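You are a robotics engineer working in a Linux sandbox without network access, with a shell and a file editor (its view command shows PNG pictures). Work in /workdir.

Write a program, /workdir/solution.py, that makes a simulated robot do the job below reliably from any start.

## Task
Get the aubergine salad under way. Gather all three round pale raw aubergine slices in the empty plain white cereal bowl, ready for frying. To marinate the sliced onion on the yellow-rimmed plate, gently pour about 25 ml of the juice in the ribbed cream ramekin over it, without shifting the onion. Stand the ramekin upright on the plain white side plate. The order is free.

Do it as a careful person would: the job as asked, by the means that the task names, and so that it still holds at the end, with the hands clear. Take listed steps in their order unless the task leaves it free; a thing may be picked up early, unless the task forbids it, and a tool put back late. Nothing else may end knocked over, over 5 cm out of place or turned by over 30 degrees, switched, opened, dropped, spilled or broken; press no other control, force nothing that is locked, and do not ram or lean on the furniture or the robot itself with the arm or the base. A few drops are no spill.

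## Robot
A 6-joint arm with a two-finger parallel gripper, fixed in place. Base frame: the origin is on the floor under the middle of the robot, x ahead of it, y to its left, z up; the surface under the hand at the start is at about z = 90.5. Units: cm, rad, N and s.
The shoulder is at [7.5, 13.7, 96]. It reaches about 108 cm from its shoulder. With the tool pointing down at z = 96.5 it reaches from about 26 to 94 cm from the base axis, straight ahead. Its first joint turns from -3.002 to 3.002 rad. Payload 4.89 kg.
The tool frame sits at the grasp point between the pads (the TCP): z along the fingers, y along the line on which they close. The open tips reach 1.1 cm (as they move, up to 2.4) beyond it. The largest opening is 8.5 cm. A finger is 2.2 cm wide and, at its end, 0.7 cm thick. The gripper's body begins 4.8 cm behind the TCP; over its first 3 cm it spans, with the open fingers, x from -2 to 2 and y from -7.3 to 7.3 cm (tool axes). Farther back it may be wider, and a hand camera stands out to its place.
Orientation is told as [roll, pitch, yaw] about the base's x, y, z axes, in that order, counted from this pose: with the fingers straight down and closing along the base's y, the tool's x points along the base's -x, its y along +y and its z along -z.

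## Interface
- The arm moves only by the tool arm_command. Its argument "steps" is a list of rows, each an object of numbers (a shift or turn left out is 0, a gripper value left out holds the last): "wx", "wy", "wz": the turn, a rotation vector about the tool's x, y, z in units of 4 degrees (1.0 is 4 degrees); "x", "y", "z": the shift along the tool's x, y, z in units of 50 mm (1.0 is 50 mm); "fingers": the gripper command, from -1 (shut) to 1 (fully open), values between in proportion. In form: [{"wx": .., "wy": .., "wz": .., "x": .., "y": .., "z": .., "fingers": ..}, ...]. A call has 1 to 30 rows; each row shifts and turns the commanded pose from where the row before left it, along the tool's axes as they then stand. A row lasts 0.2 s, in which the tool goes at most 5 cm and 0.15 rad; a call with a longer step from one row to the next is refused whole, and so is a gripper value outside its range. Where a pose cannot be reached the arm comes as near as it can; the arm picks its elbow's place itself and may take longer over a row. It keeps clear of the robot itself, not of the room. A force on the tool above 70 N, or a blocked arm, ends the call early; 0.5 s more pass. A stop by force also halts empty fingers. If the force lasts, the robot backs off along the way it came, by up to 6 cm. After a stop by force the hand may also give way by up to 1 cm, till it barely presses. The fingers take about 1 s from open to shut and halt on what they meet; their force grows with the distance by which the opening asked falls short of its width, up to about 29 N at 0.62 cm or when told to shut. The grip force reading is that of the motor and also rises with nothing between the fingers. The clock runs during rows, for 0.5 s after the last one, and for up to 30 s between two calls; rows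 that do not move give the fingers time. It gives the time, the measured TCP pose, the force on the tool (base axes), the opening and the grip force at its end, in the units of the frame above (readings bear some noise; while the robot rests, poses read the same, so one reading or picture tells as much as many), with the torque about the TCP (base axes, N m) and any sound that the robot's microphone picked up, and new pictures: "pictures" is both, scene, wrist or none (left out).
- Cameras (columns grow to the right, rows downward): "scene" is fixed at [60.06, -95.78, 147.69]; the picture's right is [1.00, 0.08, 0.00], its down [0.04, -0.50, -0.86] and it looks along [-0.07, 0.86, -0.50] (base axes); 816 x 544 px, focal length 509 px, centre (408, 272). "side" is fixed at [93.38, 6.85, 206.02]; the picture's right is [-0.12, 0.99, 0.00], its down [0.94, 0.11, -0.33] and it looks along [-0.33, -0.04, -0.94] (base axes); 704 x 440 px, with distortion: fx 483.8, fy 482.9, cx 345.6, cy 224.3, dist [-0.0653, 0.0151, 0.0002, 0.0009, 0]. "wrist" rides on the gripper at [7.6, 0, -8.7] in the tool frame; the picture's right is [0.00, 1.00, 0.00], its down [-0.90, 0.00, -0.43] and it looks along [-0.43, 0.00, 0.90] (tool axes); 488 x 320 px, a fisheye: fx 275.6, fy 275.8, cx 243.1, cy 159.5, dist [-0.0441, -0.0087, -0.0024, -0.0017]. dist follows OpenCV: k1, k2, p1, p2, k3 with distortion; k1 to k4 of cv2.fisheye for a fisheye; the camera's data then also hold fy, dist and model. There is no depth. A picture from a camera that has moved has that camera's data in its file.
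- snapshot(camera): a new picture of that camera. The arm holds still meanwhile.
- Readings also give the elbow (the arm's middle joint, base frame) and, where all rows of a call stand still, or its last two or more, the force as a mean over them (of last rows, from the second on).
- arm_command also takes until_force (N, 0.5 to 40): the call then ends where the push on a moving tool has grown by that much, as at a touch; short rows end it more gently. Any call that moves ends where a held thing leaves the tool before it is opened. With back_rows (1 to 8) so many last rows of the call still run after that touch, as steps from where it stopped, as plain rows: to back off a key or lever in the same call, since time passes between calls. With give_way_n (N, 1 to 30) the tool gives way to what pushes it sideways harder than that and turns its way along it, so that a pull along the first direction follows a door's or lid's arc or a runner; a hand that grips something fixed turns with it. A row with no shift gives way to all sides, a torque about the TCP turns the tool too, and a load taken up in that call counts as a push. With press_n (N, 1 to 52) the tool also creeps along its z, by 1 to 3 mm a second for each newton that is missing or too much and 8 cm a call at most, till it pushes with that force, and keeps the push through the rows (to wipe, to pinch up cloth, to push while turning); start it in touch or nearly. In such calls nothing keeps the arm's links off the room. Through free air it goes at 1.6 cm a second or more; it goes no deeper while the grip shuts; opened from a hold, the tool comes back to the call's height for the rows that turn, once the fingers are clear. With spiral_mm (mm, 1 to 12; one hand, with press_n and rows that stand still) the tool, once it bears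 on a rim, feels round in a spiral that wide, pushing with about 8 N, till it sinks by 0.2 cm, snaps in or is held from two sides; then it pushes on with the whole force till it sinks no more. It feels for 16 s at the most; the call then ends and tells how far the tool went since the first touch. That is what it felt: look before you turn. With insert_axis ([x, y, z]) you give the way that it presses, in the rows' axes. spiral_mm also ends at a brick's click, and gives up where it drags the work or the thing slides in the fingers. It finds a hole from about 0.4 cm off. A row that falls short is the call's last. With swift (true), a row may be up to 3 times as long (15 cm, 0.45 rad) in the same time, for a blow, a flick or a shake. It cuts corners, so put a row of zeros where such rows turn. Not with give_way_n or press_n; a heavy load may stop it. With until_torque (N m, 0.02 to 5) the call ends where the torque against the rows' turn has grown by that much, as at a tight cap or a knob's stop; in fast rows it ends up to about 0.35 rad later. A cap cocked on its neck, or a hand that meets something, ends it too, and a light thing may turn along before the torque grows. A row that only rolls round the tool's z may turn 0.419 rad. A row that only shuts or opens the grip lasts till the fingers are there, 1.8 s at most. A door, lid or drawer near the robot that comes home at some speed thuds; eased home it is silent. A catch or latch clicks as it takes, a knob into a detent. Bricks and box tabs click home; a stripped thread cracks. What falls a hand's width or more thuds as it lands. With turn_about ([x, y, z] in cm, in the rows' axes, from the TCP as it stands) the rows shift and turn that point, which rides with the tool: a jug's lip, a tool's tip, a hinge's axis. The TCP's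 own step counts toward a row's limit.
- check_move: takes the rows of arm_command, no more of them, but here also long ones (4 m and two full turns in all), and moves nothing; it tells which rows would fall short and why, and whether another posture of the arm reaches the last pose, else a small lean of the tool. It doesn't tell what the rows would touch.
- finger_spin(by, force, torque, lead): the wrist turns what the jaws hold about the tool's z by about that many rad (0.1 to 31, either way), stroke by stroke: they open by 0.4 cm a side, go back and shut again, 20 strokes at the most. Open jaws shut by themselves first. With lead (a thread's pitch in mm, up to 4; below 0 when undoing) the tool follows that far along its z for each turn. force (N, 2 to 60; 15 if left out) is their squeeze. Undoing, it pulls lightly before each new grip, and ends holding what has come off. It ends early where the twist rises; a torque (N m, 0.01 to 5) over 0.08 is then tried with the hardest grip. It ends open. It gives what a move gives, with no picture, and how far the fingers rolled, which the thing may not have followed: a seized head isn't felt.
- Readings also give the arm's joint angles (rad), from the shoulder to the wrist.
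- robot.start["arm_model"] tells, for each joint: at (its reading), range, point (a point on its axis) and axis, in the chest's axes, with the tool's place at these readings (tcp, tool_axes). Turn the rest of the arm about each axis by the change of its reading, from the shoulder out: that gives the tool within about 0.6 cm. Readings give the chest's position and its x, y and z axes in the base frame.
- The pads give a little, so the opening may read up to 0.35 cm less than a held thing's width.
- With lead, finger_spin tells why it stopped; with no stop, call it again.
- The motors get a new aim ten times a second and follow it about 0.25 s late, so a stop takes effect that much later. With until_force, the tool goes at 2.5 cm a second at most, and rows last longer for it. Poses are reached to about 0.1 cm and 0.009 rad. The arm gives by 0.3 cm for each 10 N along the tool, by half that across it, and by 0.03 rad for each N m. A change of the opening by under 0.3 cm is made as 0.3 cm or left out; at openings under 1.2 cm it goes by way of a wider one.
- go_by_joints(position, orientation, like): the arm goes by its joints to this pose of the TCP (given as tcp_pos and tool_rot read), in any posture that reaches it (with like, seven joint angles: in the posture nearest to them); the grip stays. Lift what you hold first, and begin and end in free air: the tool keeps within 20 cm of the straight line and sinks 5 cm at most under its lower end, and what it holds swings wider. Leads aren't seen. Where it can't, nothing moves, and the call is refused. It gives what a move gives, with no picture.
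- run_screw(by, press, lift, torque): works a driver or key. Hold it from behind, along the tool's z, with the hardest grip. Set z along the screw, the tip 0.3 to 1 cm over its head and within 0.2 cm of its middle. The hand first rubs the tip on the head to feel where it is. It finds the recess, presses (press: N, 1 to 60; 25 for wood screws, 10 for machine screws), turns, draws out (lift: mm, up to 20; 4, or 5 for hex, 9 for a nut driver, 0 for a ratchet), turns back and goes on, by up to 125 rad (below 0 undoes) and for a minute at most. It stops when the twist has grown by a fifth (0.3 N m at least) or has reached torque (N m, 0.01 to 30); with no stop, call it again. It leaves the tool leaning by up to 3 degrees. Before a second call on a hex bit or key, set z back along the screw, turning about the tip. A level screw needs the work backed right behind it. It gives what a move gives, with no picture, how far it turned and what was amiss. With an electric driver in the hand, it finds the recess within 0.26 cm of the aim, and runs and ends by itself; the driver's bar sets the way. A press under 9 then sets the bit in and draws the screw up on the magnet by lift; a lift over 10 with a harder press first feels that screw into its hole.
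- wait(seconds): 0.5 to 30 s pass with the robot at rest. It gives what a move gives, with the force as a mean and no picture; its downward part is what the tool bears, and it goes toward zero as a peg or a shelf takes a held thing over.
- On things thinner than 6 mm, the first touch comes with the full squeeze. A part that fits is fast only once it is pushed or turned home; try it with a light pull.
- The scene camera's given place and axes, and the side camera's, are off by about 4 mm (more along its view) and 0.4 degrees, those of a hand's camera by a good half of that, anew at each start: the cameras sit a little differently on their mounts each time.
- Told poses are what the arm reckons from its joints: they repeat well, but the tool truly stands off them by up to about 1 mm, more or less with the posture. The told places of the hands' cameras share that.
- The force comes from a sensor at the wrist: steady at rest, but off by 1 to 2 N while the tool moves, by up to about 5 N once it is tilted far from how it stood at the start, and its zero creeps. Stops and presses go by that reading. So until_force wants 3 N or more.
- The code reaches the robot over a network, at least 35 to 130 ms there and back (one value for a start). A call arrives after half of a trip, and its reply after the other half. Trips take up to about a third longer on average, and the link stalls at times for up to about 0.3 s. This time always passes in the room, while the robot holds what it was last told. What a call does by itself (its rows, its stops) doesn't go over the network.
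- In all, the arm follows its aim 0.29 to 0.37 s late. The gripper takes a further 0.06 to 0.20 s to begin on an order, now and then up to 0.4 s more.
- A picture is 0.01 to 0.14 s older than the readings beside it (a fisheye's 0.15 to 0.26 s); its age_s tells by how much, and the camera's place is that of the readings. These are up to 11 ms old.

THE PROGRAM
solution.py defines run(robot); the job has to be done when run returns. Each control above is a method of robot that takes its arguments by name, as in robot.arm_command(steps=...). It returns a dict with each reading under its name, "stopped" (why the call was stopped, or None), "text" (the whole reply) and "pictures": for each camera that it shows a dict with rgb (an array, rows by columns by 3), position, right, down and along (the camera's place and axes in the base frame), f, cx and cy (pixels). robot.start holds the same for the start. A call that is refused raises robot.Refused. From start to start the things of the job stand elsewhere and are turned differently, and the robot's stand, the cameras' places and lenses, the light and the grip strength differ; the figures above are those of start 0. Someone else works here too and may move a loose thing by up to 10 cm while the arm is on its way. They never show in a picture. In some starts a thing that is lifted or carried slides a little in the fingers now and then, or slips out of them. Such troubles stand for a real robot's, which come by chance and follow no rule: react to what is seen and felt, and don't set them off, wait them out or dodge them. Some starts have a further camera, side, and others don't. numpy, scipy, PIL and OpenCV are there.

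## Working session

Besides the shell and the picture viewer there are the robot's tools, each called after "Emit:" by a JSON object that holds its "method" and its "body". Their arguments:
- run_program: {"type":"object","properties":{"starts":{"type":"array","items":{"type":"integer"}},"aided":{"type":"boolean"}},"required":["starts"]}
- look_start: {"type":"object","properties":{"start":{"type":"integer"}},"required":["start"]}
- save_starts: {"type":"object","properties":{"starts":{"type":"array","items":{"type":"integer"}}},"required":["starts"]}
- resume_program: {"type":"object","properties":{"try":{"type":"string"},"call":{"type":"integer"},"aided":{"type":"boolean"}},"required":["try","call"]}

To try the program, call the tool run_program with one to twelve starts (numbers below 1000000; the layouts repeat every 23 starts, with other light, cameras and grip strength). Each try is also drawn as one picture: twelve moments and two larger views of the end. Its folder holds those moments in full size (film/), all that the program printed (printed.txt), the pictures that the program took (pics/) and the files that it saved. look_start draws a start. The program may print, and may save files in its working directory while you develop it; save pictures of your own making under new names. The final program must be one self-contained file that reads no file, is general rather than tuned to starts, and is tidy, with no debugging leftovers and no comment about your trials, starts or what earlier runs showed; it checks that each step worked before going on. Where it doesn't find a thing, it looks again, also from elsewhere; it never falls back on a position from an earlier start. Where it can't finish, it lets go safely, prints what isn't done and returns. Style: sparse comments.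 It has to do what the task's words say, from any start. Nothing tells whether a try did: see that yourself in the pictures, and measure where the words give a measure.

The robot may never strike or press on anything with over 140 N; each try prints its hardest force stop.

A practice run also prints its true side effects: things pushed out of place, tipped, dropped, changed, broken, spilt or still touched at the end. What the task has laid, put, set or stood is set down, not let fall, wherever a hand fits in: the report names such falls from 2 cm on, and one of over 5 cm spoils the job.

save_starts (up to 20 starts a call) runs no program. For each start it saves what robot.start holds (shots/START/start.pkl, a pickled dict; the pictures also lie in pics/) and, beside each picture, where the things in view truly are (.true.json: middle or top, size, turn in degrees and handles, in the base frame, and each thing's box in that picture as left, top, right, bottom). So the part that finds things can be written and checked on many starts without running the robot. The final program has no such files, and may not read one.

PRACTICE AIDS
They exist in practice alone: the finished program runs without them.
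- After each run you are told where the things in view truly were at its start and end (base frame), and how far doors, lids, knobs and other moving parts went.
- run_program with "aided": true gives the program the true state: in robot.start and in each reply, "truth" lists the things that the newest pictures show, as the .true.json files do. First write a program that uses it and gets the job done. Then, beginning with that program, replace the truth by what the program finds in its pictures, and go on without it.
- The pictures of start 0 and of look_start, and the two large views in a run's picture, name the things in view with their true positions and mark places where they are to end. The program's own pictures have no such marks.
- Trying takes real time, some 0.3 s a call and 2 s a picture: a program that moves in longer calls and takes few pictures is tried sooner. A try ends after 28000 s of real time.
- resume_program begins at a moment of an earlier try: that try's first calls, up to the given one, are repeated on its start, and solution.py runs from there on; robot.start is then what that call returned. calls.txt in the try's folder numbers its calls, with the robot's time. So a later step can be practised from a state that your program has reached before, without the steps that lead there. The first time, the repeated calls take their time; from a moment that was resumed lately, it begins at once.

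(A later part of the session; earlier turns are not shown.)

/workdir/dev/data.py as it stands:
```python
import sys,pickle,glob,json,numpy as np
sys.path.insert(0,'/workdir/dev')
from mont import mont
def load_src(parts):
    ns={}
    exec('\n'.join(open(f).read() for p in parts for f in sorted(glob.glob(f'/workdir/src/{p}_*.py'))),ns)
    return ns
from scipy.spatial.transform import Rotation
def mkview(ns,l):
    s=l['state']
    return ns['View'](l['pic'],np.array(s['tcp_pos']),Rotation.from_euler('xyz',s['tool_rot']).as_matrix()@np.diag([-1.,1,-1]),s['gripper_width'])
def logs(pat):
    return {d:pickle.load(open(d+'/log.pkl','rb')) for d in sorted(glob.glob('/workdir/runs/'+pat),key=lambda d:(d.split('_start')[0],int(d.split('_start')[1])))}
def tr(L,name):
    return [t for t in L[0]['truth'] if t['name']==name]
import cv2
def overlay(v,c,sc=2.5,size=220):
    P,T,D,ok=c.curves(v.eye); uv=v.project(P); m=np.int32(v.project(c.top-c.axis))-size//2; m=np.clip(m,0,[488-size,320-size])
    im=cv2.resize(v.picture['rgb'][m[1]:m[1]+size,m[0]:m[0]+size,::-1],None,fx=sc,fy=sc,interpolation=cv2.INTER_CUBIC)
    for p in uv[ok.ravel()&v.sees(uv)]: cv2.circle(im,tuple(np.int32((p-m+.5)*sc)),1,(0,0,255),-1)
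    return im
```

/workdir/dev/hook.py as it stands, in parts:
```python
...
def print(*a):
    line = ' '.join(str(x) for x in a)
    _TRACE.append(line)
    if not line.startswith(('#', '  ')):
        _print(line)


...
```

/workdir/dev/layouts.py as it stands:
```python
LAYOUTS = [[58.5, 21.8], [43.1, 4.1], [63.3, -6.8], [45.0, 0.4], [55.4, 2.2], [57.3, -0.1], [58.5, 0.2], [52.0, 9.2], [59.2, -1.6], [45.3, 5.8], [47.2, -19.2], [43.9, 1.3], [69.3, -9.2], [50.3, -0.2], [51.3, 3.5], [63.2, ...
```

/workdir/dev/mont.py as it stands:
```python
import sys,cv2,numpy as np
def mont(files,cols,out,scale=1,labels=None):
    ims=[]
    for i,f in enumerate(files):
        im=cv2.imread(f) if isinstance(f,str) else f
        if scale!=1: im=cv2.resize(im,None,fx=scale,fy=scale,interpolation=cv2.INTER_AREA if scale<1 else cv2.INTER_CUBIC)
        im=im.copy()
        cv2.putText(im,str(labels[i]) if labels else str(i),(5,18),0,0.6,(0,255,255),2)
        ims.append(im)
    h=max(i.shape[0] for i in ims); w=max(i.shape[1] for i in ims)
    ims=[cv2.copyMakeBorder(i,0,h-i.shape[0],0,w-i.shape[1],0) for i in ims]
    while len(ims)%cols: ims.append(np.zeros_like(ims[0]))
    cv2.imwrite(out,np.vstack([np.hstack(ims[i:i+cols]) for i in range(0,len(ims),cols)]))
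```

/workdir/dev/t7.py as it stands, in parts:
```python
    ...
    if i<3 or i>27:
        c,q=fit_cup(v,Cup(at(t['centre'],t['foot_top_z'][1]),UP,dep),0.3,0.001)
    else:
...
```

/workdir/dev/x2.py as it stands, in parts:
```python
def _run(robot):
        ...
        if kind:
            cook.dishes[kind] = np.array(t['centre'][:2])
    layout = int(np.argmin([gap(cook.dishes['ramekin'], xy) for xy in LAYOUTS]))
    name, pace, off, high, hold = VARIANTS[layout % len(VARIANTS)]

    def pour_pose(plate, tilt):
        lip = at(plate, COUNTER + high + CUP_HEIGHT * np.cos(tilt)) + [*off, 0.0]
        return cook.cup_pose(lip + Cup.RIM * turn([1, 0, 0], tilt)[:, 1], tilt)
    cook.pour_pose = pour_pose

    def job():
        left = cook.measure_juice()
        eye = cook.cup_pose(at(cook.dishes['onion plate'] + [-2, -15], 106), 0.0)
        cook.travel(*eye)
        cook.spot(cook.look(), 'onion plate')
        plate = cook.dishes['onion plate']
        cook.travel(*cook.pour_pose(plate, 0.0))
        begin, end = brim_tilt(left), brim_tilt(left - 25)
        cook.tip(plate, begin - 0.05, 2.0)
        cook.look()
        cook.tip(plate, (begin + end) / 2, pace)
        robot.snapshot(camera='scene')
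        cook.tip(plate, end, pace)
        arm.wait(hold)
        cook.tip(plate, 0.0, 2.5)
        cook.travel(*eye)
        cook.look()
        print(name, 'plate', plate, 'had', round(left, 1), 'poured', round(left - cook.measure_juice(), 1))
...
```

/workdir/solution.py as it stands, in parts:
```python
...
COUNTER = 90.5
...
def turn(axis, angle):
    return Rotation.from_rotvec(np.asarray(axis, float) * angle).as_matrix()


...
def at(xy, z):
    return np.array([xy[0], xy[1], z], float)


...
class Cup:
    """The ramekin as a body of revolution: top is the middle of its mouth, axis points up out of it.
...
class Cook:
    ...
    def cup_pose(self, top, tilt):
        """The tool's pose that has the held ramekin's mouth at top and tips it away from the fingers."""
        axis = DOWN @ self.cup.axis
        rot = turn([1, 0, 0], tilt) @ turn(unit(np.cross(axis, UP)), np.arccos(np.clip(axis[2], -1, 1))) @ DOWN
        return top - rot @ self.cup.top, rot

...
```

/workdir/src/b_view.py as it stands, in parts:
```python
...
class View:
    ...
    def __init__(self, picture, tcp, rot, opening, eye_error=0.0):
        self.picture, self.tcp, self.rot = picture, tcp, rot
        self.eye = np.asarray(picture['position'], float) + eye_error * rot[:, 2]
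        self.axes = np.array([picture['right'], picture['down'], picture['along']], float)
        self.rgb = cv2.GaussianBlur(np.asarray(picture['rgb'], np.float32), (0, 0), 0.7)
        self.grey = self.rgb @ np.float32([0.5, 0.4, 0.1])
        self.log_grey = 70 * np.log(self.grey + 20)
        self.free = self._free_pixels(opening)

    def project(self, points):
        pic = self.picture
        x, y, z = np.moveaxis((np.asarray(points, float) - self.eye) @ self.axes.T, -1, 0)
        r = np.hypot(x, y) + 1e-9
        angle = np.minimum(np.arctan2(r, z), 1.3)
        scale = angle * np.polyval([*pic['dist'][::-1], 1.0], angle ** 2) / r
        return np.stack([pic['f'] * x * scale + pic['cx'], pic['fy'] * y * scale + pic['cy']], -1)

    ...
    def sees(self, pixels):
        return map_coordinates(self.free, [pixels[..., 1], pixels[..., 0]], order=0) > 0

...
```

Emit:
{"method": "run_program", "body": {"starts": [0,1,2,3,4,5,6,7,8,9,10,11], "aided": true}}

```text
start 0: the program ran to its end; ended at 94 s after 41 calls; force stops 0; side effects: chilli slice tipped; ramekin is still touched; picture: runs/012_start0/film.png
truly, at the start (base frame, cm): raw aubergine slice middle [46.2, 21.0, 90.8], turned 56.0 degrees; cereal bowl middle [52.8, 42.7, 93.9], turned -66.0 degrees; raw aubergine slice middle [64.9, 11.7, 90.8], turned -143.0 degrees; raw aubergine slice middle [46.7, 6.7, 90.8], turned -112.0 degrees; ramekin middle [58.5, 21.8, 92.8], turned 179.0 degrees; yellow-rimmed plate middle [82.8, 2.8, 91.8], turned -90.0 degrees; side plate middle [54.1, -40.0, 91.5], turned 138.0 degrees
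truly, at the end (base frame, cm): raw aubergine slice middle [46.2, 21.0, 90.8], turned 56.0 degrees; cereal bowl middle [52.8, 42.7, 93.9], turned -66.0 degrees; raw aubergine slice middle [64.9, 11.7, 90.8], turned -143.0 degrees; raw aubergine slice middle [46.7, 6.7, 90.8], turned -112.0 degrees; ramekin middle [58.5, 21.8, 94.6], turned 178.0 degrees; yellow-rimmed plate middle [82.8, 2.8, 91.8], turned -90.0 degrees; side plate middle [54.1, -40.0, 91.5], turned 138.0 degrees; fried aubergine strip middle [79.4, 24.8, 93.2], turned -106.0 degrees; fried aubergine slice middle [79.0, 21.6, 92.3], turned -44.0 degrees; fried aubergine slice middle [79.8, 26.5, 93.3], turned -52.0 degrees; fried aubergine slice middle [80.0, 23.7, 93.0], turned 167.0 degrees; fried aubergine strip middle [80.4, 25.4, 93.3], turned -119.0 degrees; fried aubergine slice middle [80.1, 18.9, 92.5], turned -46.0 degrees; fried aubergine slice middle [81.2, 20.5, 93.6], turned 171.0 degrees; fried aubergine slice middle [81.6, 26.7, 92.1], turned -68.0 degrees; fried aubergine slice middle [81.9, 24.2, 93.6], turned -13.0 degrees
slow plate [82.83  2.84] had 61.2 poured 23.9

start 1: the program ran to its end; ended at 69 s after 38 calls; force stops 0; side effects: onion heart tipped; onion layer tipped; onion layer tipped; onion layer tipped; onion heart tipped; ramekin is still touched; picture: runs/012_start1/film.png
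truly, at the start (base frame, cm): raw aubergine slice middle [54.2, 20.2, 90.8], turned -61.0 degrees; cereal bowl middle [62.0, 41.8, 93.9], turned -75.0 degrees; raw aubergine slice middle [43.9, 29.5, 90.8], turned 87.0 degrees; raw aubergine slice middle [39.6, 15.6, 90.8], turned 34.0 degrees; ramekin middle [43.1, 4.1, 92.8], turned 27.0 degrees; yellow-rimmed plate middle [77.8, 2.8, 91.8], turned -90.0 degrees; side plate middle [49.7, -24.1, 91.5], turned 100.0 degrees; onion sliver middle [72.0, 3.0, 91.7], turned 69.0 degrees; inner onion layer middle [72.5, 0.1, 92.0], turned -48.0 degrees; middle onion layer middle [72.7, 0.1, 91.9], turned -48.0 degrees; outer onion layer middle [72.0, 1.7, 91.5], turned -35.0 degrees; outer onion layer middle [73.1, 3.9, 92.0], turned 100.0 degrees; outer onion layer middle [73.0, 0.2, 91.9], turned -48.0 degrees; outer onion layer middle [73.6, -2.0, 91.5], turned 126.0 degrees; red onion piece middle [74.3, 5.5, 92.1], turned -123.0 degrees; onion heart middle [75.9, 2.5, 92.8], turned -64.0 degrees
truly, at the end (base frame, cm): raw aubergine slice middle [54.2, 20.2, 90.8], turned -61.0 degrees; cereal bowl middle [62.0, 41.8, 93.9], turned -75.0 degrees; raw aubergine slice middle [43.9, 29.5, 90.8], turned 87.0 degrees; raw aubergine slice middle [39.6, 15.6, 90.8], turned 34.0 degrees; ramekin middle [43.1, 4.0, 94.6], turned 24.0 degrees; yellow-rimmed plate middle [77.8, 2.8, 91.8], turned -90.0 degrees; side plate middle [49.7, -24.1, 91.5], turned 100.0 degrees; outer onion layer middle [72.4, 3.3, 92.1], turned 88.0 degrees; outer onion layer middle [72.0, 1.7, 91.6], turned -35.0 degrees; inner onion layer middle [72.5, 0.1, 92.0], turned -48.0 degrees; middle onion layer middle [72.7, 0.2, 91.9], turned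 -48.0 degrees; outer onion layer middle [73.0, 0.2, 91.9], turned -48.0 degrees; red onion piece middle [74.2, 5.5, 91.7], turned -124.0 degrees; onion heart middle [74.5, 6.7, 92.0], turned -52.0 degrees; inner onion layer middle [74.8, 6.8, 92.0], turned -52.0 degrees; outer onion layer middle [73.6, -2.0, 91.5], turned 126.0 degrees
high plate [77.66  2.96] had 63.5 poured 24.7

start 2: the program ran to its end; ended at 67 s after 38 calls; force stops 0; side effects: spilled 8 ml or g; ramekin is still touched; something was spilt; picture: runs/012_start2/film.png
truly, at the start (base frame, cm): raw aubergine slice middle [47.7, 7.6, 90.8], turned 119.0 degrees; cereal bowl middle [48.1, 57.0, 93.9], turned 175.0 degrees; raw aubergine slice middle [55.8, 11.5, 90.8], turned -129.0 degrees; raw aubergine slice middle [44.9, 32.0, 90.8], turned -30.0 degrees; ramekin middle [63.3, -6.8, 92.8], turned -105.0 degrees; yellow-rimmed plate middle [82.8, 2.8, 91.8], turned -90.0 degrees; side plate middle [53.8, -28.6, 91.5], turned 113.0 degrees; inner onion layer middle [77.5, 0.1, 92.0], turned -48.0 degrees; outer onion layer middle [78.1, 3.9, 92.0], turned 100.0 degrees; outer onion layer middle [77.0, 1.7, 91.5], turned -35.0 degrees; middle onion layer middle [77.7, 0.1, 91.9], turned -48.0 degrees; outer onion layer middle [78.0, 0.2, 91.9], turned -48.0 degrees; outer onion layer middle [78.6, -2.0, 91.5], turned 126.0 degrees; red onion piece middle [79.3, 5.5, 92.1], turned -123.0 degrees; inner onion layer middle [79.9, 6.8, 92.1], turned -47.0 degrees; outer onion layer middle [80.4, -0.7, 92.1], turned 41.0 degrees
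truly, at the end (base frame, cm): raw aubergine slice middle [47.7, 7.6, 90.8], turned 119.0 degrees; cereal bowl middle [48.1, 57.0, 93.9], turned 175.0 degrees; raw aubergine slice middle [55.8, 11.5, 90.8], turned -129.0 degrees; raw aubergine slice middle [44.9, 32.0, 90.8], turned -30.0 degrees; ramekin middle [63.3, -6.8, 93.4], turned -103.0 degrees; yellow-rimmed plate middle [82.8, 2.8, 91.8], turned -90.0 degrees; side plate middle [53.8, -28.6, 91.5], turned 113.0 degrees; inner onion layer middle [77.5, 0.1, 92.0], turned -48.0 degrees; outer onion layer middle [77.0, 1.7, 91.6], turned -35.0 degrees; middle onion layer middle [77.7, 0.2, 91.9], turned -48.0 degrees; outer onion layer middle [78.6, -2.0, 91.5], turned 126.0 degrees; outer onion layer middle [78.0, 0.2, 91.9], turned -48.0 degrees; outer onion layer middle [78.1, 4.0, 92.0], turned 99.0 degrees; inner onion layer middle [80.5, -1.3, 92.1], turned 42.0 degrees; middle onion layer middle [80.5, -1.0, 92.1], turned 42.0 degrees; outer onion layer middle [80.4, -0.7, 92.1], turned 42.0 degrees
bare plate [83.26  2.73] had 60.7 poured 22.4

start 3: the program ran to its end; ended at 70 s after 38 calls; force stops 0; side effects: ramekin is still touched; picture: runs/012_start3/film.png
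truly, at the start (base frame, cm): raw aubergine slice middle [39.6, 28.0, 90.8], turned 49.0 degrees; cereal bowl middle [57.9, 41.4, 93.9], turned -72.0 degrees; raw aubergine slice middle [58.1, 4.4, 90.8], turned 160.0 degrees; raw aubergine slice middle [42.8, 16.9, 90.8], turned 163.0 degrees; ramekin middle [45.0, 0.4, 92.8], turned 151.0 degrees; yellow-rimmed plate middle [77.8, 2.8, 91.8], turned -90.0 degrees; side plate middle [49.2, -35.6, 91.5], turned 8.0 degrees
truly, at the end (base frame, cm): raw aubergine slice middle [39.6, 28.0, 90.8], turned 49.0 degrees; cereal bowl middle [57.9, 41.4, 93.9], turned -72.0 degrees; raw aubergine slice middle [58.1, 4.4, 90.8], turned 160.0 degrees; raw aubergine slice middle [42.8, 16.9, 90.8], turned 163.0 degrees; ramekin middle [45.1, 0.3, 94.3], turned 154.0 degrees; yellow-rimmed plate middle [77.8, 2.8, 91.8], turned -90.0 degrees; side plate middle [49.2, -35.6, 91.5], turned 8.0 degrees; outer onion layer middle [73.1, 4.0, 92.0], turned 100.0 degrees; inner onion layer middle [72.5, 0.1, 92.0], turned -48.0 degrees; middle onion layer middle [72.7, 0.2, 91.9], turned -48.0 degrees; outer onion layer middle [72.9, 0.2, 91.9], turned -48.0 degrees; red onion piece middle [74.2, 5.5, 92.0], turned -124.0 degrees; inner onion layer middle [74.8, 6.8, 92.1], turned -48.0 degrees; middle onion layer middle [75.0, 6.9, 92.1], turned -48.0 degrees; outer onion layer middle [75.2, 6.9, 92.1], turned -48.0 degrees; outer onion layer middle [75.4, -0.7, 92.1], turned 40.0 degrees
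far plate [77.98  2.74] had 65.9 poured 25.2

start 4: the program ran to its end; ended at 91 s after 41 calls; force stops 0; side effects: ramekin is still touched; picture: runs/012_start4/film.png
truly, at the start (base frame, cm): raw aubergine slice middle [60.6, 12.9, 90.8], turned -79.0 degrees; cereal bowl middle [58.7, 35.8, 93.9], turned 4.0 degrees; raw aubergine slice middle [44.4, 6.0, 90.8], turned 2.0 degrees; raw aubergine slice middle [62.5, 21.8, 90.8], turned 124.0 degrees; ramekin middle [55.4, 2.2, 92.8], turned -38.0 degrees; yellow-rimmed plate middle [82.8, 2.8, 91.8], turned -90.0 degrees; side plate middle [49.8, -33.0, 91.5], turned -94.0 degrees; teaspoon middle [80.0, -26.5, 91.2], turned 3.0 degrees; tongs middle [83.7, -32.6, 92.0], turned -2.0 degrees
truly, at the end (base frame, cm): raw aubergine slice middle [60.6, 12.9, 90.8], turned -79.0 degrees; cereal bowl middle [58.7, 35.8, 93.9], turned 4.0 degrees; raw aubergine slice middle [44.4, 6.0, 90.8], turned 2.0 degrees; raw aubergine slice middle [62.5, 21.8, 90.8], turned 124.0 degrees; ramekin middle [55.4, 2.2, 94.5], turned -34.0 degrees; yellow-rimmed plate middle [82.8, 2.8, 91.8], turned -90.0 degrees; side plate middle [49.8, -33.0, 91.5], turned -94.0 degrees; onion sliver middle [77.1, 3.0, 91.8], turned 69.0 degrees; middle onion layer middle [76.8, 1.7, 91.6], turned -36.0 degrees; outer onion layer middle [77.0, 1.7, 91.6], turned -36.0 degrees; onion heart middle [77.2, 0.1, 92.0], turned -49.0 degrees; outer onion layer middle [78.2, 4.0, 92.0], turned 100.0 degrees; inner onion layer middle [77.5, 0.2, 92.0], turned -49.0 degrees; middle onion layer middle [77.7, 0.2, 91.9], turned -49.0 degrees; outer onion layer middle [77.9, 0.2, 91.9], turned -49.0 degrees;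 red onion piece middle [79.2, 5.5, 91.9], turned -124.0 degrees
slow plate [83.06  2.62] had 67.3 poured 27.1

start 5: the program ran to its end; ended at 69 s after 38 calls; force stops 0; side effects: chilli slice tipped; ramekin is still touched; picture: runs/012_start5/film.png
truly, at the start (base frame, cm): raw aubergine slice middle [62.9, 24.1, 90.8], turned -105.0 degrees; cereal bowl middle [55.7, 46.8, 93.9], turned -86.0 degrees; raw aubergine slice middle [51.5, 28.6, 90.8], turned 65.0 degrees; raw aubergine slice middle [51.3, 13.1, 90.8], turned -41.0 degrees; ramekin middle [57.3, -0.1, 92.8], turned 116.0 degrees; yellow-rimmed plate middle [82.8, 2.8, 91.8], turned -90.0 degrees; side plate middle [52.8, -36.8, 91.5], turned -74.0 degrees
truly, at the end (base frame, cm): raw aubergine slice middle [62.9, 24.1, 90.8], turned -105.0 degrees; cereal bowl middle [55.7, 46.8, 93.9], turned -86.0 degrees; raw aubergine slice middle [51.5, 28.6, 90.8], turned 65.0 degrees; raw aubergine slice middle [51.3, 13.1, 90.8], turned -41.0 degrees; ramekin middle [57.4, -0.1, 94.7], turned 113.0 degrees; yellow-rimmed plate middle [82.8, 2.8, 91.8], turned -90.0 degrees; side plate middle [52.8, -36.8, 91.5], turned -74.0 degrees; onion sliver middle [77.0, 3.0, 91.8], turned 69.0 degrees; outer onion layer middle [77.0, 1.7, 91.6], turned -35.0 degrees; outer onion layer middle [78.2, 3.8, 92.0], turned 100.0 degrees; outer onion layer middle [78.0, 0.2, 91.9], turned -48.0 degrees; red onion piece middle [79.3, 5.6, 91.8], turned -127.0 degrees; outer onion layer middle [80.2, 7.0, 91.9], turned -53.0 degrees; outer onion layer middle [80.4, -0.7, 92.1], turned 42.0 degrees; middle onion layer middle [80.5, -1.0, 92.1], turned 42.0 degrees; inner onion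 layer middle [81.3, 2.4, 92.9], turned -65.0 degrees
high plate [82.52  2.96] had 64.6 poured 24.7

start 6: the program ran to its end; ended at 70 s after 38 calls; force stops 0; side effects: spilled 10 ml or g; brinjal was pushed out of place; ramekin is still touched; something was spilt; picture: runs/012_start6/film.png
truly, at the start (base frame, cm): raw aubergine slice middle [60.1, 22.4, 90.8], turned 72.0 degrees; cereal bowl middle [52.6, 43.8, 93.9], turned 160.0 degrees; raw aubergine slice middle [67.4, 23.3, 90.8], turned -2.0 degrees; raw aubergine slice middle [45.5, 23.0, 90.8], turned -70.0 degrees; ramekin middle [58.5, 0.2, 92.8], turned 2.0 degrees; yellow-rimmed plate middle [82.8, -2.2, 91.8], turned -90.0 degrees; side plate middle [55.7, -20.6, 91.5], turned -88.0 degrees; outer onion layer middle [78.1, -1.1, 92.0], turned 100.0 degrees; outer onion layer middle [77.0, -3.3, 91.5], turned -35.0 degrees; middle onion layer middle [77.7, -4.9, 91.9], turned -48.0 degrees; outer onion layer middle [78.0, -4.8, 91.9], turned -48.0 degrees; red onion piece middle [79.3, 0.5, 92.1], turned -123.0 degrees; inner onion layer middle [79.9, 1.7, 92.1], turned -48.0 degrees; middle onion layer middle [80.0, 1.8, 92.1], turned -47.0 degrees; outer onion layer middle [80.2, 1.9, 92.2], turned -47.0 degrees; inner onion layer middle [81.2, -2.5, 92.8], turned -64.0 degrees
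truly, at the end (base frame, cm): raw aubergine slice middle [60.1, 22.4, 90.8], turned 72.0 degrees; cereal bowl middle [52.6, 43.8, 93.9], turned 160.0 degrees; raw aubergine slice middle [67.4, 23.3, 90.8], turned -2.0 degrees; raw aubergine slice middle [45.5, 23.0, 90.8], turned -70.0 degrees; ramekin middle [58.5, 0.1, 94.5], turned 4.0 degrees; yellow-rimmed plate middle [82.8, -2.2, 91.8], turned -90.0 degrees; side plate middle [55.7, -20.6, 91.5], turned -88.0 degrees; outer onion layer middle [78.1, -1.0, 92.0], turned 99.0 degrees; red onion piece middle [79.2, 0.5, 92.0], turned -124.0 degrees; middle onion layer middle [77.7, -4.9, 91.9], turned -48.0 degrees; inner onion layer middle [79.8, 1.8, 92.1], turned -48.0 degrees; outer onion layer middle [78.0, -4.8, 91.9], turned -48.0 degrees; middle onion layer middle [80.0, 1.8, 92.1], turned -48.0 degrees; outer onion layer middle [80.2, 1.9, 92.1], turned -48.0 degrees; fried aubergine slice middle [80.1, 13.9, 92.5], turned -47.0 degrees; fried aubergine slice middle [79.6, 15.4, 93.4], turned -90.0 degrees
bare plate [82.89 -2.52] had 67.4 poured 24.8

start 7: the program ran to its end; ended at 69 s after 38 calls; force stops 0; side effects: ramekin is still touched; picture: runs/012_start7/film.png
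truly, at the start (base frame, cm): raw aubergine slice middle [60.6, 24.3, 90.8], turned -64.0 degrees; cereal bowl middle [58.3, 46.6, 93.9], turned 172.0 degrees; raw aubergine slice middle [45.0, 25.1, 90.8], turned -100.0 degrees; raw aubergine slice middle [48.3, 33.5, 90.8], turned -95.0 degrees; ramekin middle [52.0, 9.2, 92.8], turned -151.0 degrees; yellow-rimmed plate middle [77.8, 7.8, 91.8], turned -90.0 degrees; side plate middle [51.5, -35.3, 91.5], turned 165.0 degrees
truly, at the end (base frame, cm): raw aubergine slice middle [60.6, 24.3, 90.8], turned -64.0 degrees; cereal bowl middle [58.3, 46.6, 93.9], turned 172.0 degrees; raw aubergine slice middle [45.0, 25.1, 90.8], turned -100.0 degrees; raw aubergine slice middle [48.3, 33.5, 90.8], turned -95.0 degrees; ramekin middle [52.0, 9.2, 94.6], turned -155.0 degrees; yellow-rimmed plate middle [77.8, 7.8, 91.8], turned -90.0 degrees; side plate middle [51.5, -35.3, 91.5], turned 165.0 degrees; onion sliver middle [72.0, 8.0, 91.8], turned 69.0 degrees; outer onion layer middle [73.1, 9.0, 92.0], turned 100.0 degrees; outer onion layer middle [72.0, 6.7, 91.6], turned -35.0 degrees; red onion piece middle [74.1, 10.6, 91.9], turned -126.0 degrees; middle onion layer middle [72.7, 5.2, 91.9], turned -48.0 degrees; onion heart middle [74.5, 11.8, 92.0], turned -51.0 degrees; outer onion layer middle [73.0, 5.2, 91.9], turned -48.0 degrees; inner onion layer middle [74.8, 11.9, 92.0], turned -51.0 degrees; middle onion layer middle [75.0, 11.9, 91.9], turned -51.0 degrees
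far plate [77.63  7.82] had 62.2 poured 21.9

start 8: the program ran to its end; ended at 90 s after 41 calls; force stops 0; side effects: ramekin is still touched; picture: runs/012_start8/film.png
truly, at the start (base frame, cm): raw aubergine slice middle [49.2, 35.3, 90.8], turned 42.0 degrees; cereal bowl middle [65.9, 43.9, 93.9], turned 47.0 degrees; raw aubergine slice middle [46.1, 0.0, 90.8], turned 142.0 degrees; raw aubergine slice middle [48.3, 11.2, 90.8], turned 17.0 degrees; ramekin middle [59.2, -1.6, 92.8], turned -122.0 degrees; yellow-rimmed plate middle [82.8, 2.8, 91.8], turned -90.0 degrees; side plate middle [56.9, -38.0, 91.5], turned 167.0 degrees
truly, at the end (base frame, cm): raw aubergine slice middle [49.2, 35.3, 90.8], turned 42.0 degrees; cereal bowl middle [65.9, 43.9, 93.9], turned 47.0 degrees; raw aubergine slice middle [46.1, 0.0, 90.8], turned 142.0 degrees; raw aubergine slice middle [48.3, 11.2, 90.8], turned 17.0 degrees; ramekin middle [59.2, -1.8, 94.5], turned -121.0 degrees; yellow-rimmed plate middle [82.8, 2.8, 91.8], turned -90.0 degrees; side plate middle [56.9, -38.0, 91.5], turned 167.0 degrees; onion heart middle [76.4, 1.4, 91.7], turned -36.0 degrees; onion sliver middle [77.0, 2.9, 91.8], turned 66.0 degrees; outer onion layer middle [77.0, 1.7, 91.6], turned -36.0 degrees; outer onion layer middle [78.1, 4.0, 92.0], turned 108.0 degrees; outer onion layer middle [78.0, 0.2, 91.9], turned -48.0 degrees; outer onion layer middle [78.6, -2.1, 91.5], turned 126.0 degrees; red onion piece middle [79.3, 5.7, 91.7], turned -127.0 degrees; outer onion layer middle [79.6, 3.3, 91.5], turned 14.0 degrees; outer onion layer middle [80.4, -0.7, 92.1], turned 42.0 degrees
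slow plate [82.72  2.86] had 65.7 poured 22.0

start 9: the program ran to its end; ended at 70 s after 38 calls; force stops 0; side effects: chilli slice tipped; chilli slice was pushed out of place; ramekin is still touched; picture: runs/012_start9/film.png
truly, at the start (base frame, cm): raw aubergine slice middle [40.9, 29.3, 90.8], turned 76.0 degrees; cereal bowl middle [45.2, 45.4, 93.9], turned -8.0 degrees; raw aubergine slice middle [57.3, 18.7, 90.8], turned 101.0 degrees; raw aubergine slice middle [59.7, 39.8, 90.8], turned -63.0 degrees; ramekin middle [45.3, 5.8, 92.8], turned 48.0 degrees; yellow-rimmed plate middle [77.8, 7.8, 91.8], turned -90.0 degrees; side plate middle [50.5, -27.4, 91.5], turned 84.0 degrees
truly, at the end (base frame, cm): raw aubergine slice middle [40.9, 29.3, 90.8], turned 76.0 degrees; cereal bowl middle [45.2, 45.4, 93.9], turned -8.0 degrees; raw aubergine slice middle [57.3, 18.7, 90.8], turned 101.0 degrees; raw aubergine slice middle [59.7, 39.8, 90.8], turned -63.0 degrees; ramekin middle [45.4, 5.7, 94.6], turned 52.0 degrees; yellow-rimmed plate middle [77.8, 7.8, 91.8], turned -90.0 degrees; side plate middle [50.5, -27.4, 91.5], turned 84.0 degrees; onion heart middle [72.2, 5.1, 92.0], turned -48.0 degrees; outer onion layer middle [73.2, 8.9, 92.0], turned 100.0 degrees; middle onion layer middle [72.7, 5.1, 91.9], turned -48.0 degrees; outer onion layer middle [73.0, 5.2, 91.9], turned -48.0 degrees; red onion piece middle [74.2, 10.5, 91.9], turned -123.0 degrees; outer onion layer middle [73.6, 2.9, 91.5], turned 126.0 degrees; outer onion layer middle [75.2, 11.9, 92.1], turned -48.0 degrees; outer onion layer middle [75.4, 4.3, 92.1], turned 42.0 degrees; middle onion layer middle [75.5, 4.0, 92.1],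 turned 42.0 degrees
high plate [77.91  7.57] had 68.4 poured 24.9

start 10: the program ran to its end; ended at 72 s after 38 calls; force stops 0; side effects: spilled 9 ml or g; ramekin is still touched; something was spilt; picture: runs/012_start10/film.png
truly, at the start (base frame, cm): raw aubergine slice middle [54.6, 16.8, 90.8], turned 175.0 degrees; cereal bowl middle [47.1, 44.0, 93.9], turned 132.0 degrees; raw aubergine slice middle [50.2, 8.8, 90.8], turned -133.0 degrees; raw aubergine slice middle [43.8, 18.1, 90.8], turned 121.0 degrees; ramekin middle [47.2, -19.2, 92.8], turned -80.0 degrees; yellow-rimmed plate middle [77.8, -2.2, 91.8], turned -90.0 degrees; side plate middle [50.2, -38.4, 91.5], turned 167.0 degrees; outer onion layer middle [73.1, -1.1, 92.0], turned 100.0 degrees; outer onion layer middle [72.0, -3.3, 91.5], turned -35.0 degrees; outer onion layer middle [73.0, -4.8, 91.9], turned -48.0 degrees; red onion piece middle [74.3, 0.5, 92.1], turned -123.0 degrees; onion heart middle [74.6, 1.7, 92.0], turned -48.0 degrees; inner onion layer middle [74.9, 1.8, 92.1], turned -47.0 degrees; middle onion layer middle [75.0, 1.8, 92.1], turned -47.0 degrees; outer onion layer middle [75.2, 1.9, 92.2], turned -47.0 degrees; inner onion layer middle [76.2, -2.5, 92.8], turned -64.0 degrees
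truly, at the end (base frame, cm): raw aubergine slice middle [54.6, 16.8, 90.8], turned 175.0 degrees; cereal bowl middle [47.1, 44.0, 93.9], turned 132.0 degrees; raw aubergine slice middle [50.2, 8.8, 90.8], turned -133.0 degrees; raw aubergine slice middle [43.8, 18.1, 90.8], turned 121.0 degrees; ramekin middle [47.3, -19.2, 94.6], turned -78.0 degrees; yellow-rimmed plate middle [77.8, -2.2, 91.8], turned -90.0 degrees; side plate middle [50.2, -38.4, 91.5], turned 167.0 degrees; outer onion layer middle [72.0, -3.3, 91.6], turned -35.0 degrees; outer onion layer middle [73.0, -4.8, 91.9], turned -48.0 degrees; onion sliver middle [72.0, -2.0, 91.8], turned 67.0 degrees; outer onion layer middle [73.1, -1.1, 92.0], turned 103.0 degrees; middle onion layer middle [75.5, -6.0, 92.1], turned 42.0 degrees; outer onion layer middle [75.4, -5.7, 92.1], turned 42.0 degrees; red onion piece middle [74.3, 0.6, 91.7], turned -127.0 degrees; inner onion layer middle [76.3, -2.5, 92.9], turned -65.0 degrees; middle onion layer middle [76.5, -2.6, 92.9], turned -65.0 degrees
bare plate [77.79 -2.25] had 55.3 poured 24.4

start 11: the program ran to its end; ended at 70 s after 38 calls; force stops 0; side effects: ramekin is still touched; picture: runs/012_start11/film.png
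truly, at the start (base frame, cm): raw aubergine slice middle [60.6, 9.7, 90.8], turned -133.0 degrees; cereal bowl middle [56.4, 40.2, 93.9], turned -92.0 degrees; raw aubergine slice middle [61.4, 22.6, 90.8], turned 11.0 degrees; raw aubergine slice middle [46.3, 25.0, 90.8], turned -85.0 degrees; ramekin middle [43.9, 1.3, 92.8], turned 64.0 degrees; yellow-rimmed plate middle [77.8, 2.8, 91.8], turned -90.0 degrees; side plate middle [46.9, -24.2, 91.5], turned 129.0 degrees
truly, at the end (base frame, cm): raw aubergine slice middle [60.6, 9.7, 90.8], turned -133.0 degrees; cereal bowl middle [56.4, 40.2, 93.9], turned -92.0 degrees; raw aubergine slice middle [61.4, 22.6, 90.8], turned 11.0 degrees; raw aubergine slice middle [46.3, 25.0, 90.8], turned -85.0 degrees; ramekin middle [43.9, 1.2, 94.5], turned 70.0 degrees; yellow-rimmed plate middle [77.8, 2.8, 91.8], turned -90.0 degrees; side plate middle [46.9, -24.2, 91.5], turned 129.0 degrees; green chilli slice middle [70.8, 0.3, 91.7], turned -109.0 degrees; onion heart middle [72.2, 0.1, 92.0], turned -48.0 degrees; outer onion layer middle [73.2, 3.9, 92.0], turned 101.0 degrees; inner onion layer middle [72.5, 0.1, 92.0], turned -48.0 degrees; middle onion layer middle [72.7, 0.1, 91.9], turned -48.0 degrees; outer onion layer middle [73.0, 0.2, 91.9], turned -48.0 degrees; red onion piece middle [74.2, 5.4, 91.9], turned -123.0 degrees; outer onion layer middle [73.6, -2.0, 91.5], turned 126.0 degrees; inner onion layer middle [74.8, 6.8, 91.9], turned -50.0 degrees
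far plate [78.01  3.08] had 54.1 poured 18.8
```

```bash
cd /workdir/dev; cat > heaps.py <<'E'
from data import *
ns=load_src('ab')
g=np.arange(-8,8,0.05); x,y=np.meshgrid(g,g,indexing='ij')
rows=[]
for d,L in logs(sys.argv[1]+'_*').items():
    plate=[t['centre'] for l in L for t in l['truth'] if t['name']=='yellow-rimmed plate'][0]
    P=np.stack([x+plate[0],y+plate[1],0*x+92.1],-1)
    def plan(l):
        v=mkview(ns,l); return cv2.remap(l['pic']['rgb'][...,::-1].copy(),np.float32(v.project(P)),None,cv2.INTER_CUBIC)
    E=[l for l in L if l['cam']=='wrist' and l['state']['tcp_pos'][2]>104.5 and abs(l['state']['tool_rot'][0])<0.15 and l['tag']!='hover']
    a,b=plan(E[0]),plan(E[-1])
    def c(a):
        a=cv2.GaussianBlur(a.astype(np.float32),(0,0),2); return a/a.mean((0,1))*128
    s,_=cv2.phaseCorrelate(c(a)[...,1].copy(),c(b)[...,1].copy())
    b=cv2.warpAffine(b,np.float32([[1,0,-s[0]],[0,1,-s[1]]]),b.shape[:2],borderMode=cv2.BORDER_REPLICATE)
    name=open(d+'/printed.txt').read().strip().split('\n')[-1].split()[0]
    rows.append((name,d.split('start')[1],b,np.clip(128+2*(c(b)-c(a)),0,255).astype(np.uint8),a))
rows.sort(key=lambda r:r[0])
ims=[];lab=[]
for n,s,b,df,a in rows: ims+=[b,df]; lab+=[f'{n} {s}','']
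mont(ims,6,'/workdir/dev/a.png',0.95,lab)
cv2.imwrite('/workdir/dev/b.png',cv2.resize(rows[0][4],None,fx=3,fy=3,interpolation=cv2.INTER_CUBIC))
E
python3 heaps.py 012
```

```text
(no output)
```

View /workdir/dev/a.png

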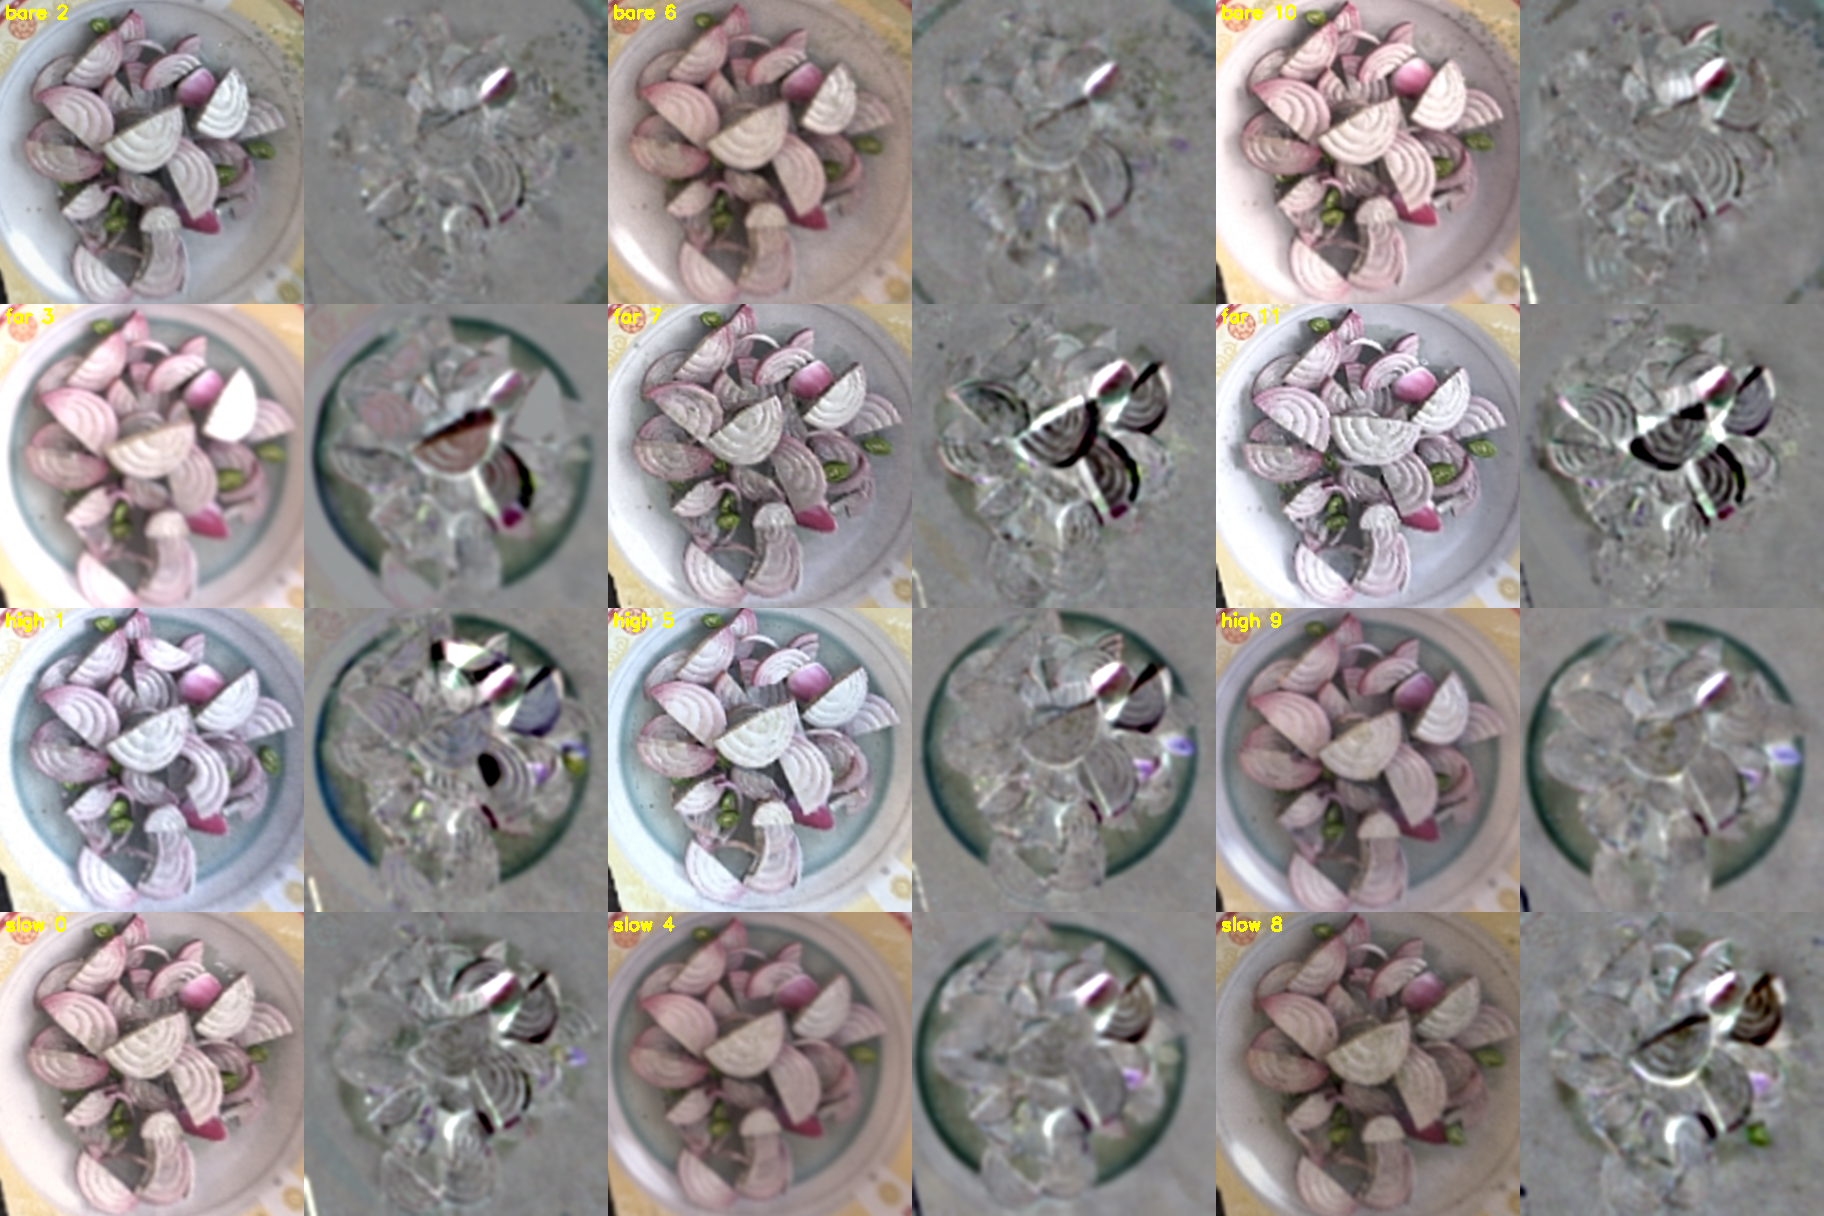

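```bash
cd /workdir/dev; python3 - <<'E'
from data import *
ns=load_src('ab')
P={}
import itertools
for pat in ('006_*','007_*','008_*','012_*'):
  for d,L in logs(pat).items():
    pl=[t['centre'] for l in L for t in l.get('truth') or [] if t['name']=='yellow-rimmed plate']
    if not pl: continue
    pl=pl[0]
    for l in L:
        if abs(l['state']['tool_rot'][0])>0.56: break
        for t in l['truth']:
            if 'size' in t and any(w in t['name'] for w in ('onion','chilli')):
                c=np.round(np.array(t['centre'])-[pl[0],pl[1],0],1)
                if np.hypot(*c[:2])<9 and t['name'].split()[0] not in ('inner','middle') and 'heart' not in t['name']:
                    P.setdefault((t['name'],tuple(t['size'])),(c,t['yaw'],t['tilt'],t['foot_top_z']))
for k,v in sorted(P.items(),key=lambda kv:kv[1][0][0]): print(k[0][:12],k[1],*v)
# top view from the most vertical close pictures
best=[]
for d,L in {**logs('008_*'),**logs('007_*')}.items():
    pl=[t['centre'] for l in L for t in l.get('truth') or [] if t['name']=='yellow-rimmed plate'][0]
    for l in L:
        if abs(l['state']['tool_rot'][0])>0.3: break
        v=mkview(ns,l); c=np.array([pl[0],pl[1],92.])
        if v.sees(v.project(c+7*ns['spokes'](20))).all() and l['state']['gripper_width']>2: best.append((np.linalg.norm(v.eye-c)**2/(v.eye[2]-92),l,pl))
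L=pickle.load(open('/workdir/runs/012_start7/log.pkl','rb'))
l=[l for l in L if l['cam']=='wrist' and l['state']['tcp_pos'][2]>104.5 and l['tag']!='hover'][0]
g=np.arange(-9,9,0.02); x,y=np.meshgrid(g,g,indexing='ij')
v=mkview(ns,l); im=cv2.remap(l['pic']['rgb'][...,::-1].copy(),np.float32(v.project(np.stack([x+77.8,y+7.8,0*x+92.2],-1))),None,cv2.INTER_CUBIC)
for k in range(-8,9,2):
    p=int((k+9)/0.02)
    cv2.putText(im,f'y{k}',(p-10,15),0,0.5,(0,0,0),1); cv2.putText(im,f'x{k}',(2,p+5),0,0.5,(0,0,0),1)
    for j in range(-8,9,2): cv2.circle(im,(p,int((j+9)/0.02)),2,(255,0,0),-1)
ims=[]
for s in (0,1,3,5,6,10):
    L=pickle.load(open(f'/workdir/runs/012_start{s}/log.pkl','rb'))
    l=[l for l in L if l['cam']=='scene'][0]; p=l['pic']
    c=np.array([t['centre'] for t in l['truth'] if t['name']=='ramekin'][0])-[0,0,3]-p['position']
    u,w=p['cx']+p['f']*(c@p['right'])/(c@p['along']),p['cy']+p['f']*(c@p['down'])/(c@p['along'])
    ims.append(cv2.resize(p['rgb'][int(w)-30:int(w)+30,int(u)-45:int(u)+45,::-1],None,fx=5,fy=5,interpolation=cv2.INTER_CUBIC))
cv2.imwrite('a.png',np.hstack([im,np.vstack(ims[:3]),np.vstack(ims[3:])]))
E
```

```text
green chilli (1.5, 0.8, 0.4) [-7.  -2.4 91.7] -109.0 25 [91.3, 92.2]
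onion sliver (2.9, 0.7, 0.3) [-5.8  0.2 91.7] 69.0 28 [91.1, 92.4]
outer onion  (3.8, 1.9, 0.4) [-5.8 -1.1 91.5] -35.0 12 [91.0, 92.1]
outer onion  (3.2, 1.9, 0.4) [-4.9  2.4 91.4] 145.0 5 [91.1, 91.8]
outer onion  (3.8, 2.0, 0.4) [-4.8 -2.6 91.9] -48.0 12 [91.3, 92.4]
outer onion  (3.3, 1.6, 0.4) [-4.7  1.1 92. ] 100.0 7 [91.6, 92.4]
outer onion  (3.8, 1.4, 0.4) [-4.2 -4.8 91.5] 126.0 9 [91.1, 91.9]
green chilli (1.1, 0.8, 0.4) [-4.   3.3 91.6] -87.0 40 [91.0, 92.2]
red onion pi (3.2, 2.3, 0.6) [-3.5  2.7 92.1] -123.0 40 [90.8, 93.5]
outer onion  (4.2, 2.1, 0.4) [-3.2  0.4 91.5] 15.0 7 [91.0, 92.0]
outer onion  (3.2, 1.8, 0.5) [-3.  -1.5 91.9] -160.0 30 [90.7, 93.0]
outer onion  (4.1, 2.1, 0.4) [-2.6  4.1 92.2] -47.0 18 [91.2, 93.1]
outer onion  (4.5, 2.4, 0.4) [-2.4 -3.5 92.1] 41.0 4 [91.8, 92.5]
outer onion  (3.8, 2.3, 0.4) [-1.9  5.6 91.5] 95.0 9 [91.0, 92.0]
outer onion  (3.0, 1.6, 0.4) [-1.4  1.5 92.2] 163.0 5 [91.8, 92.5]
outer onion  (4.4, 2.4, 0.4) [-1.  -0.4 92.8] -64.0 6 [92.4, 93.3]
green chilli (1.7, 0.9, 0.4) [-0.2  6.5 91.5] -103.0 13 [91.1, 91.8]
outer onion  (4.1, 2.2, 0.5) [ 0.4 -4.5 91.9] -99.0 28 [90.8, 93.0]
outer onion  (3.8, 2.4, 0.4) [ 0.5  4.5 91.7] 10.0 18 [91.0, 92.4]
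outer onion  (4.6, 2.2, 0.4) [ 0.5  2.1 92.7] 19.0 7 [92.2, 93.2]
green chilli (1.6, 1.0, 0.4) [ 1.   4.  91.9] -62.0 18 [91.5, 92.4]
onion sliver (2.7, 0.8, 0.3) [ 1.1  4.6 92.1] -40.0 18 [91.5, 92.6]
outer onion  (3.4, 1.6, 0.3) [ 2.1  5.6 91.4] -20.0 7 [91.1, 91.6]
outer onion  (2.0, 1.3, 0.4) [ 2.7  0.5 92.8] 96.0 14 [92.3, 93.3]
```

View /workdir/dev/a.png

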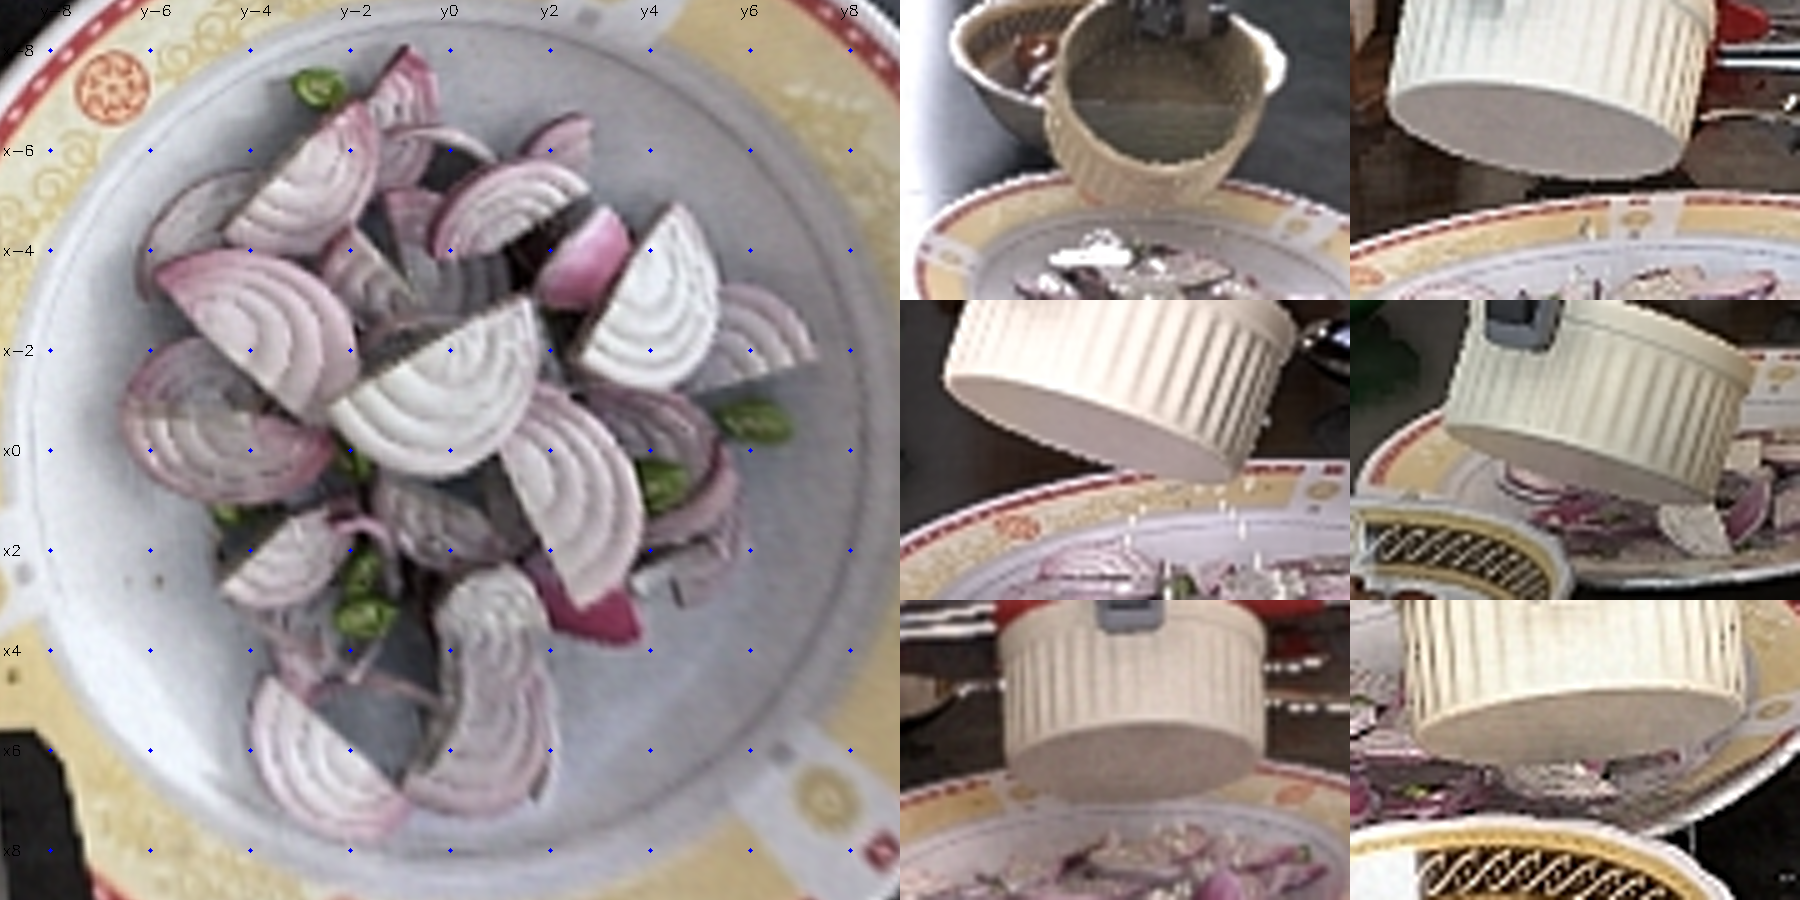

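```bash
cd /workdir; python3 - <<'E'
s=open('dev/x2.py').read()
old=s[s.index("    def pour_pose"):s.index("    cook.pour_pose =")]
new='''    def pour_pose(plate, tilt):
        foot = at(plate + off, COUNTER + high + 0.3 + (4.5 - high) * max(0.0, 1 - tilt / 0.45))
        return cook.cup_pose(foot + turn([1, 0, 0], tilt) @ [0.0, Cup.FOOT, Cup.FOOT_DEPTH], tilt)
'''
s=s.replace(old,new).replace("        robot.snapshot(camera='scene')\n","        robot.snapshot(camera='scene')\n")
open('dev/x2.py','w').write(s)
E
cat > dev/v.py <<'E'
VARIANTS = [('A.25', 0.25, (-2.7, -5.0), 3.1, 3), ('A.6', 0.6, (-2.7, -5.0), 3.1, 4), ('B.25', 0.25, (-4.2, -4.5), 3.1, 3), ('C.12', 0.12, (-2.4, -5.8), 2.9, 3)]
E
cat src/*.py dev/hook.py dev/layouts.py dev/v.py dev/x2.py > solution.py
```

```text
(no output)
```

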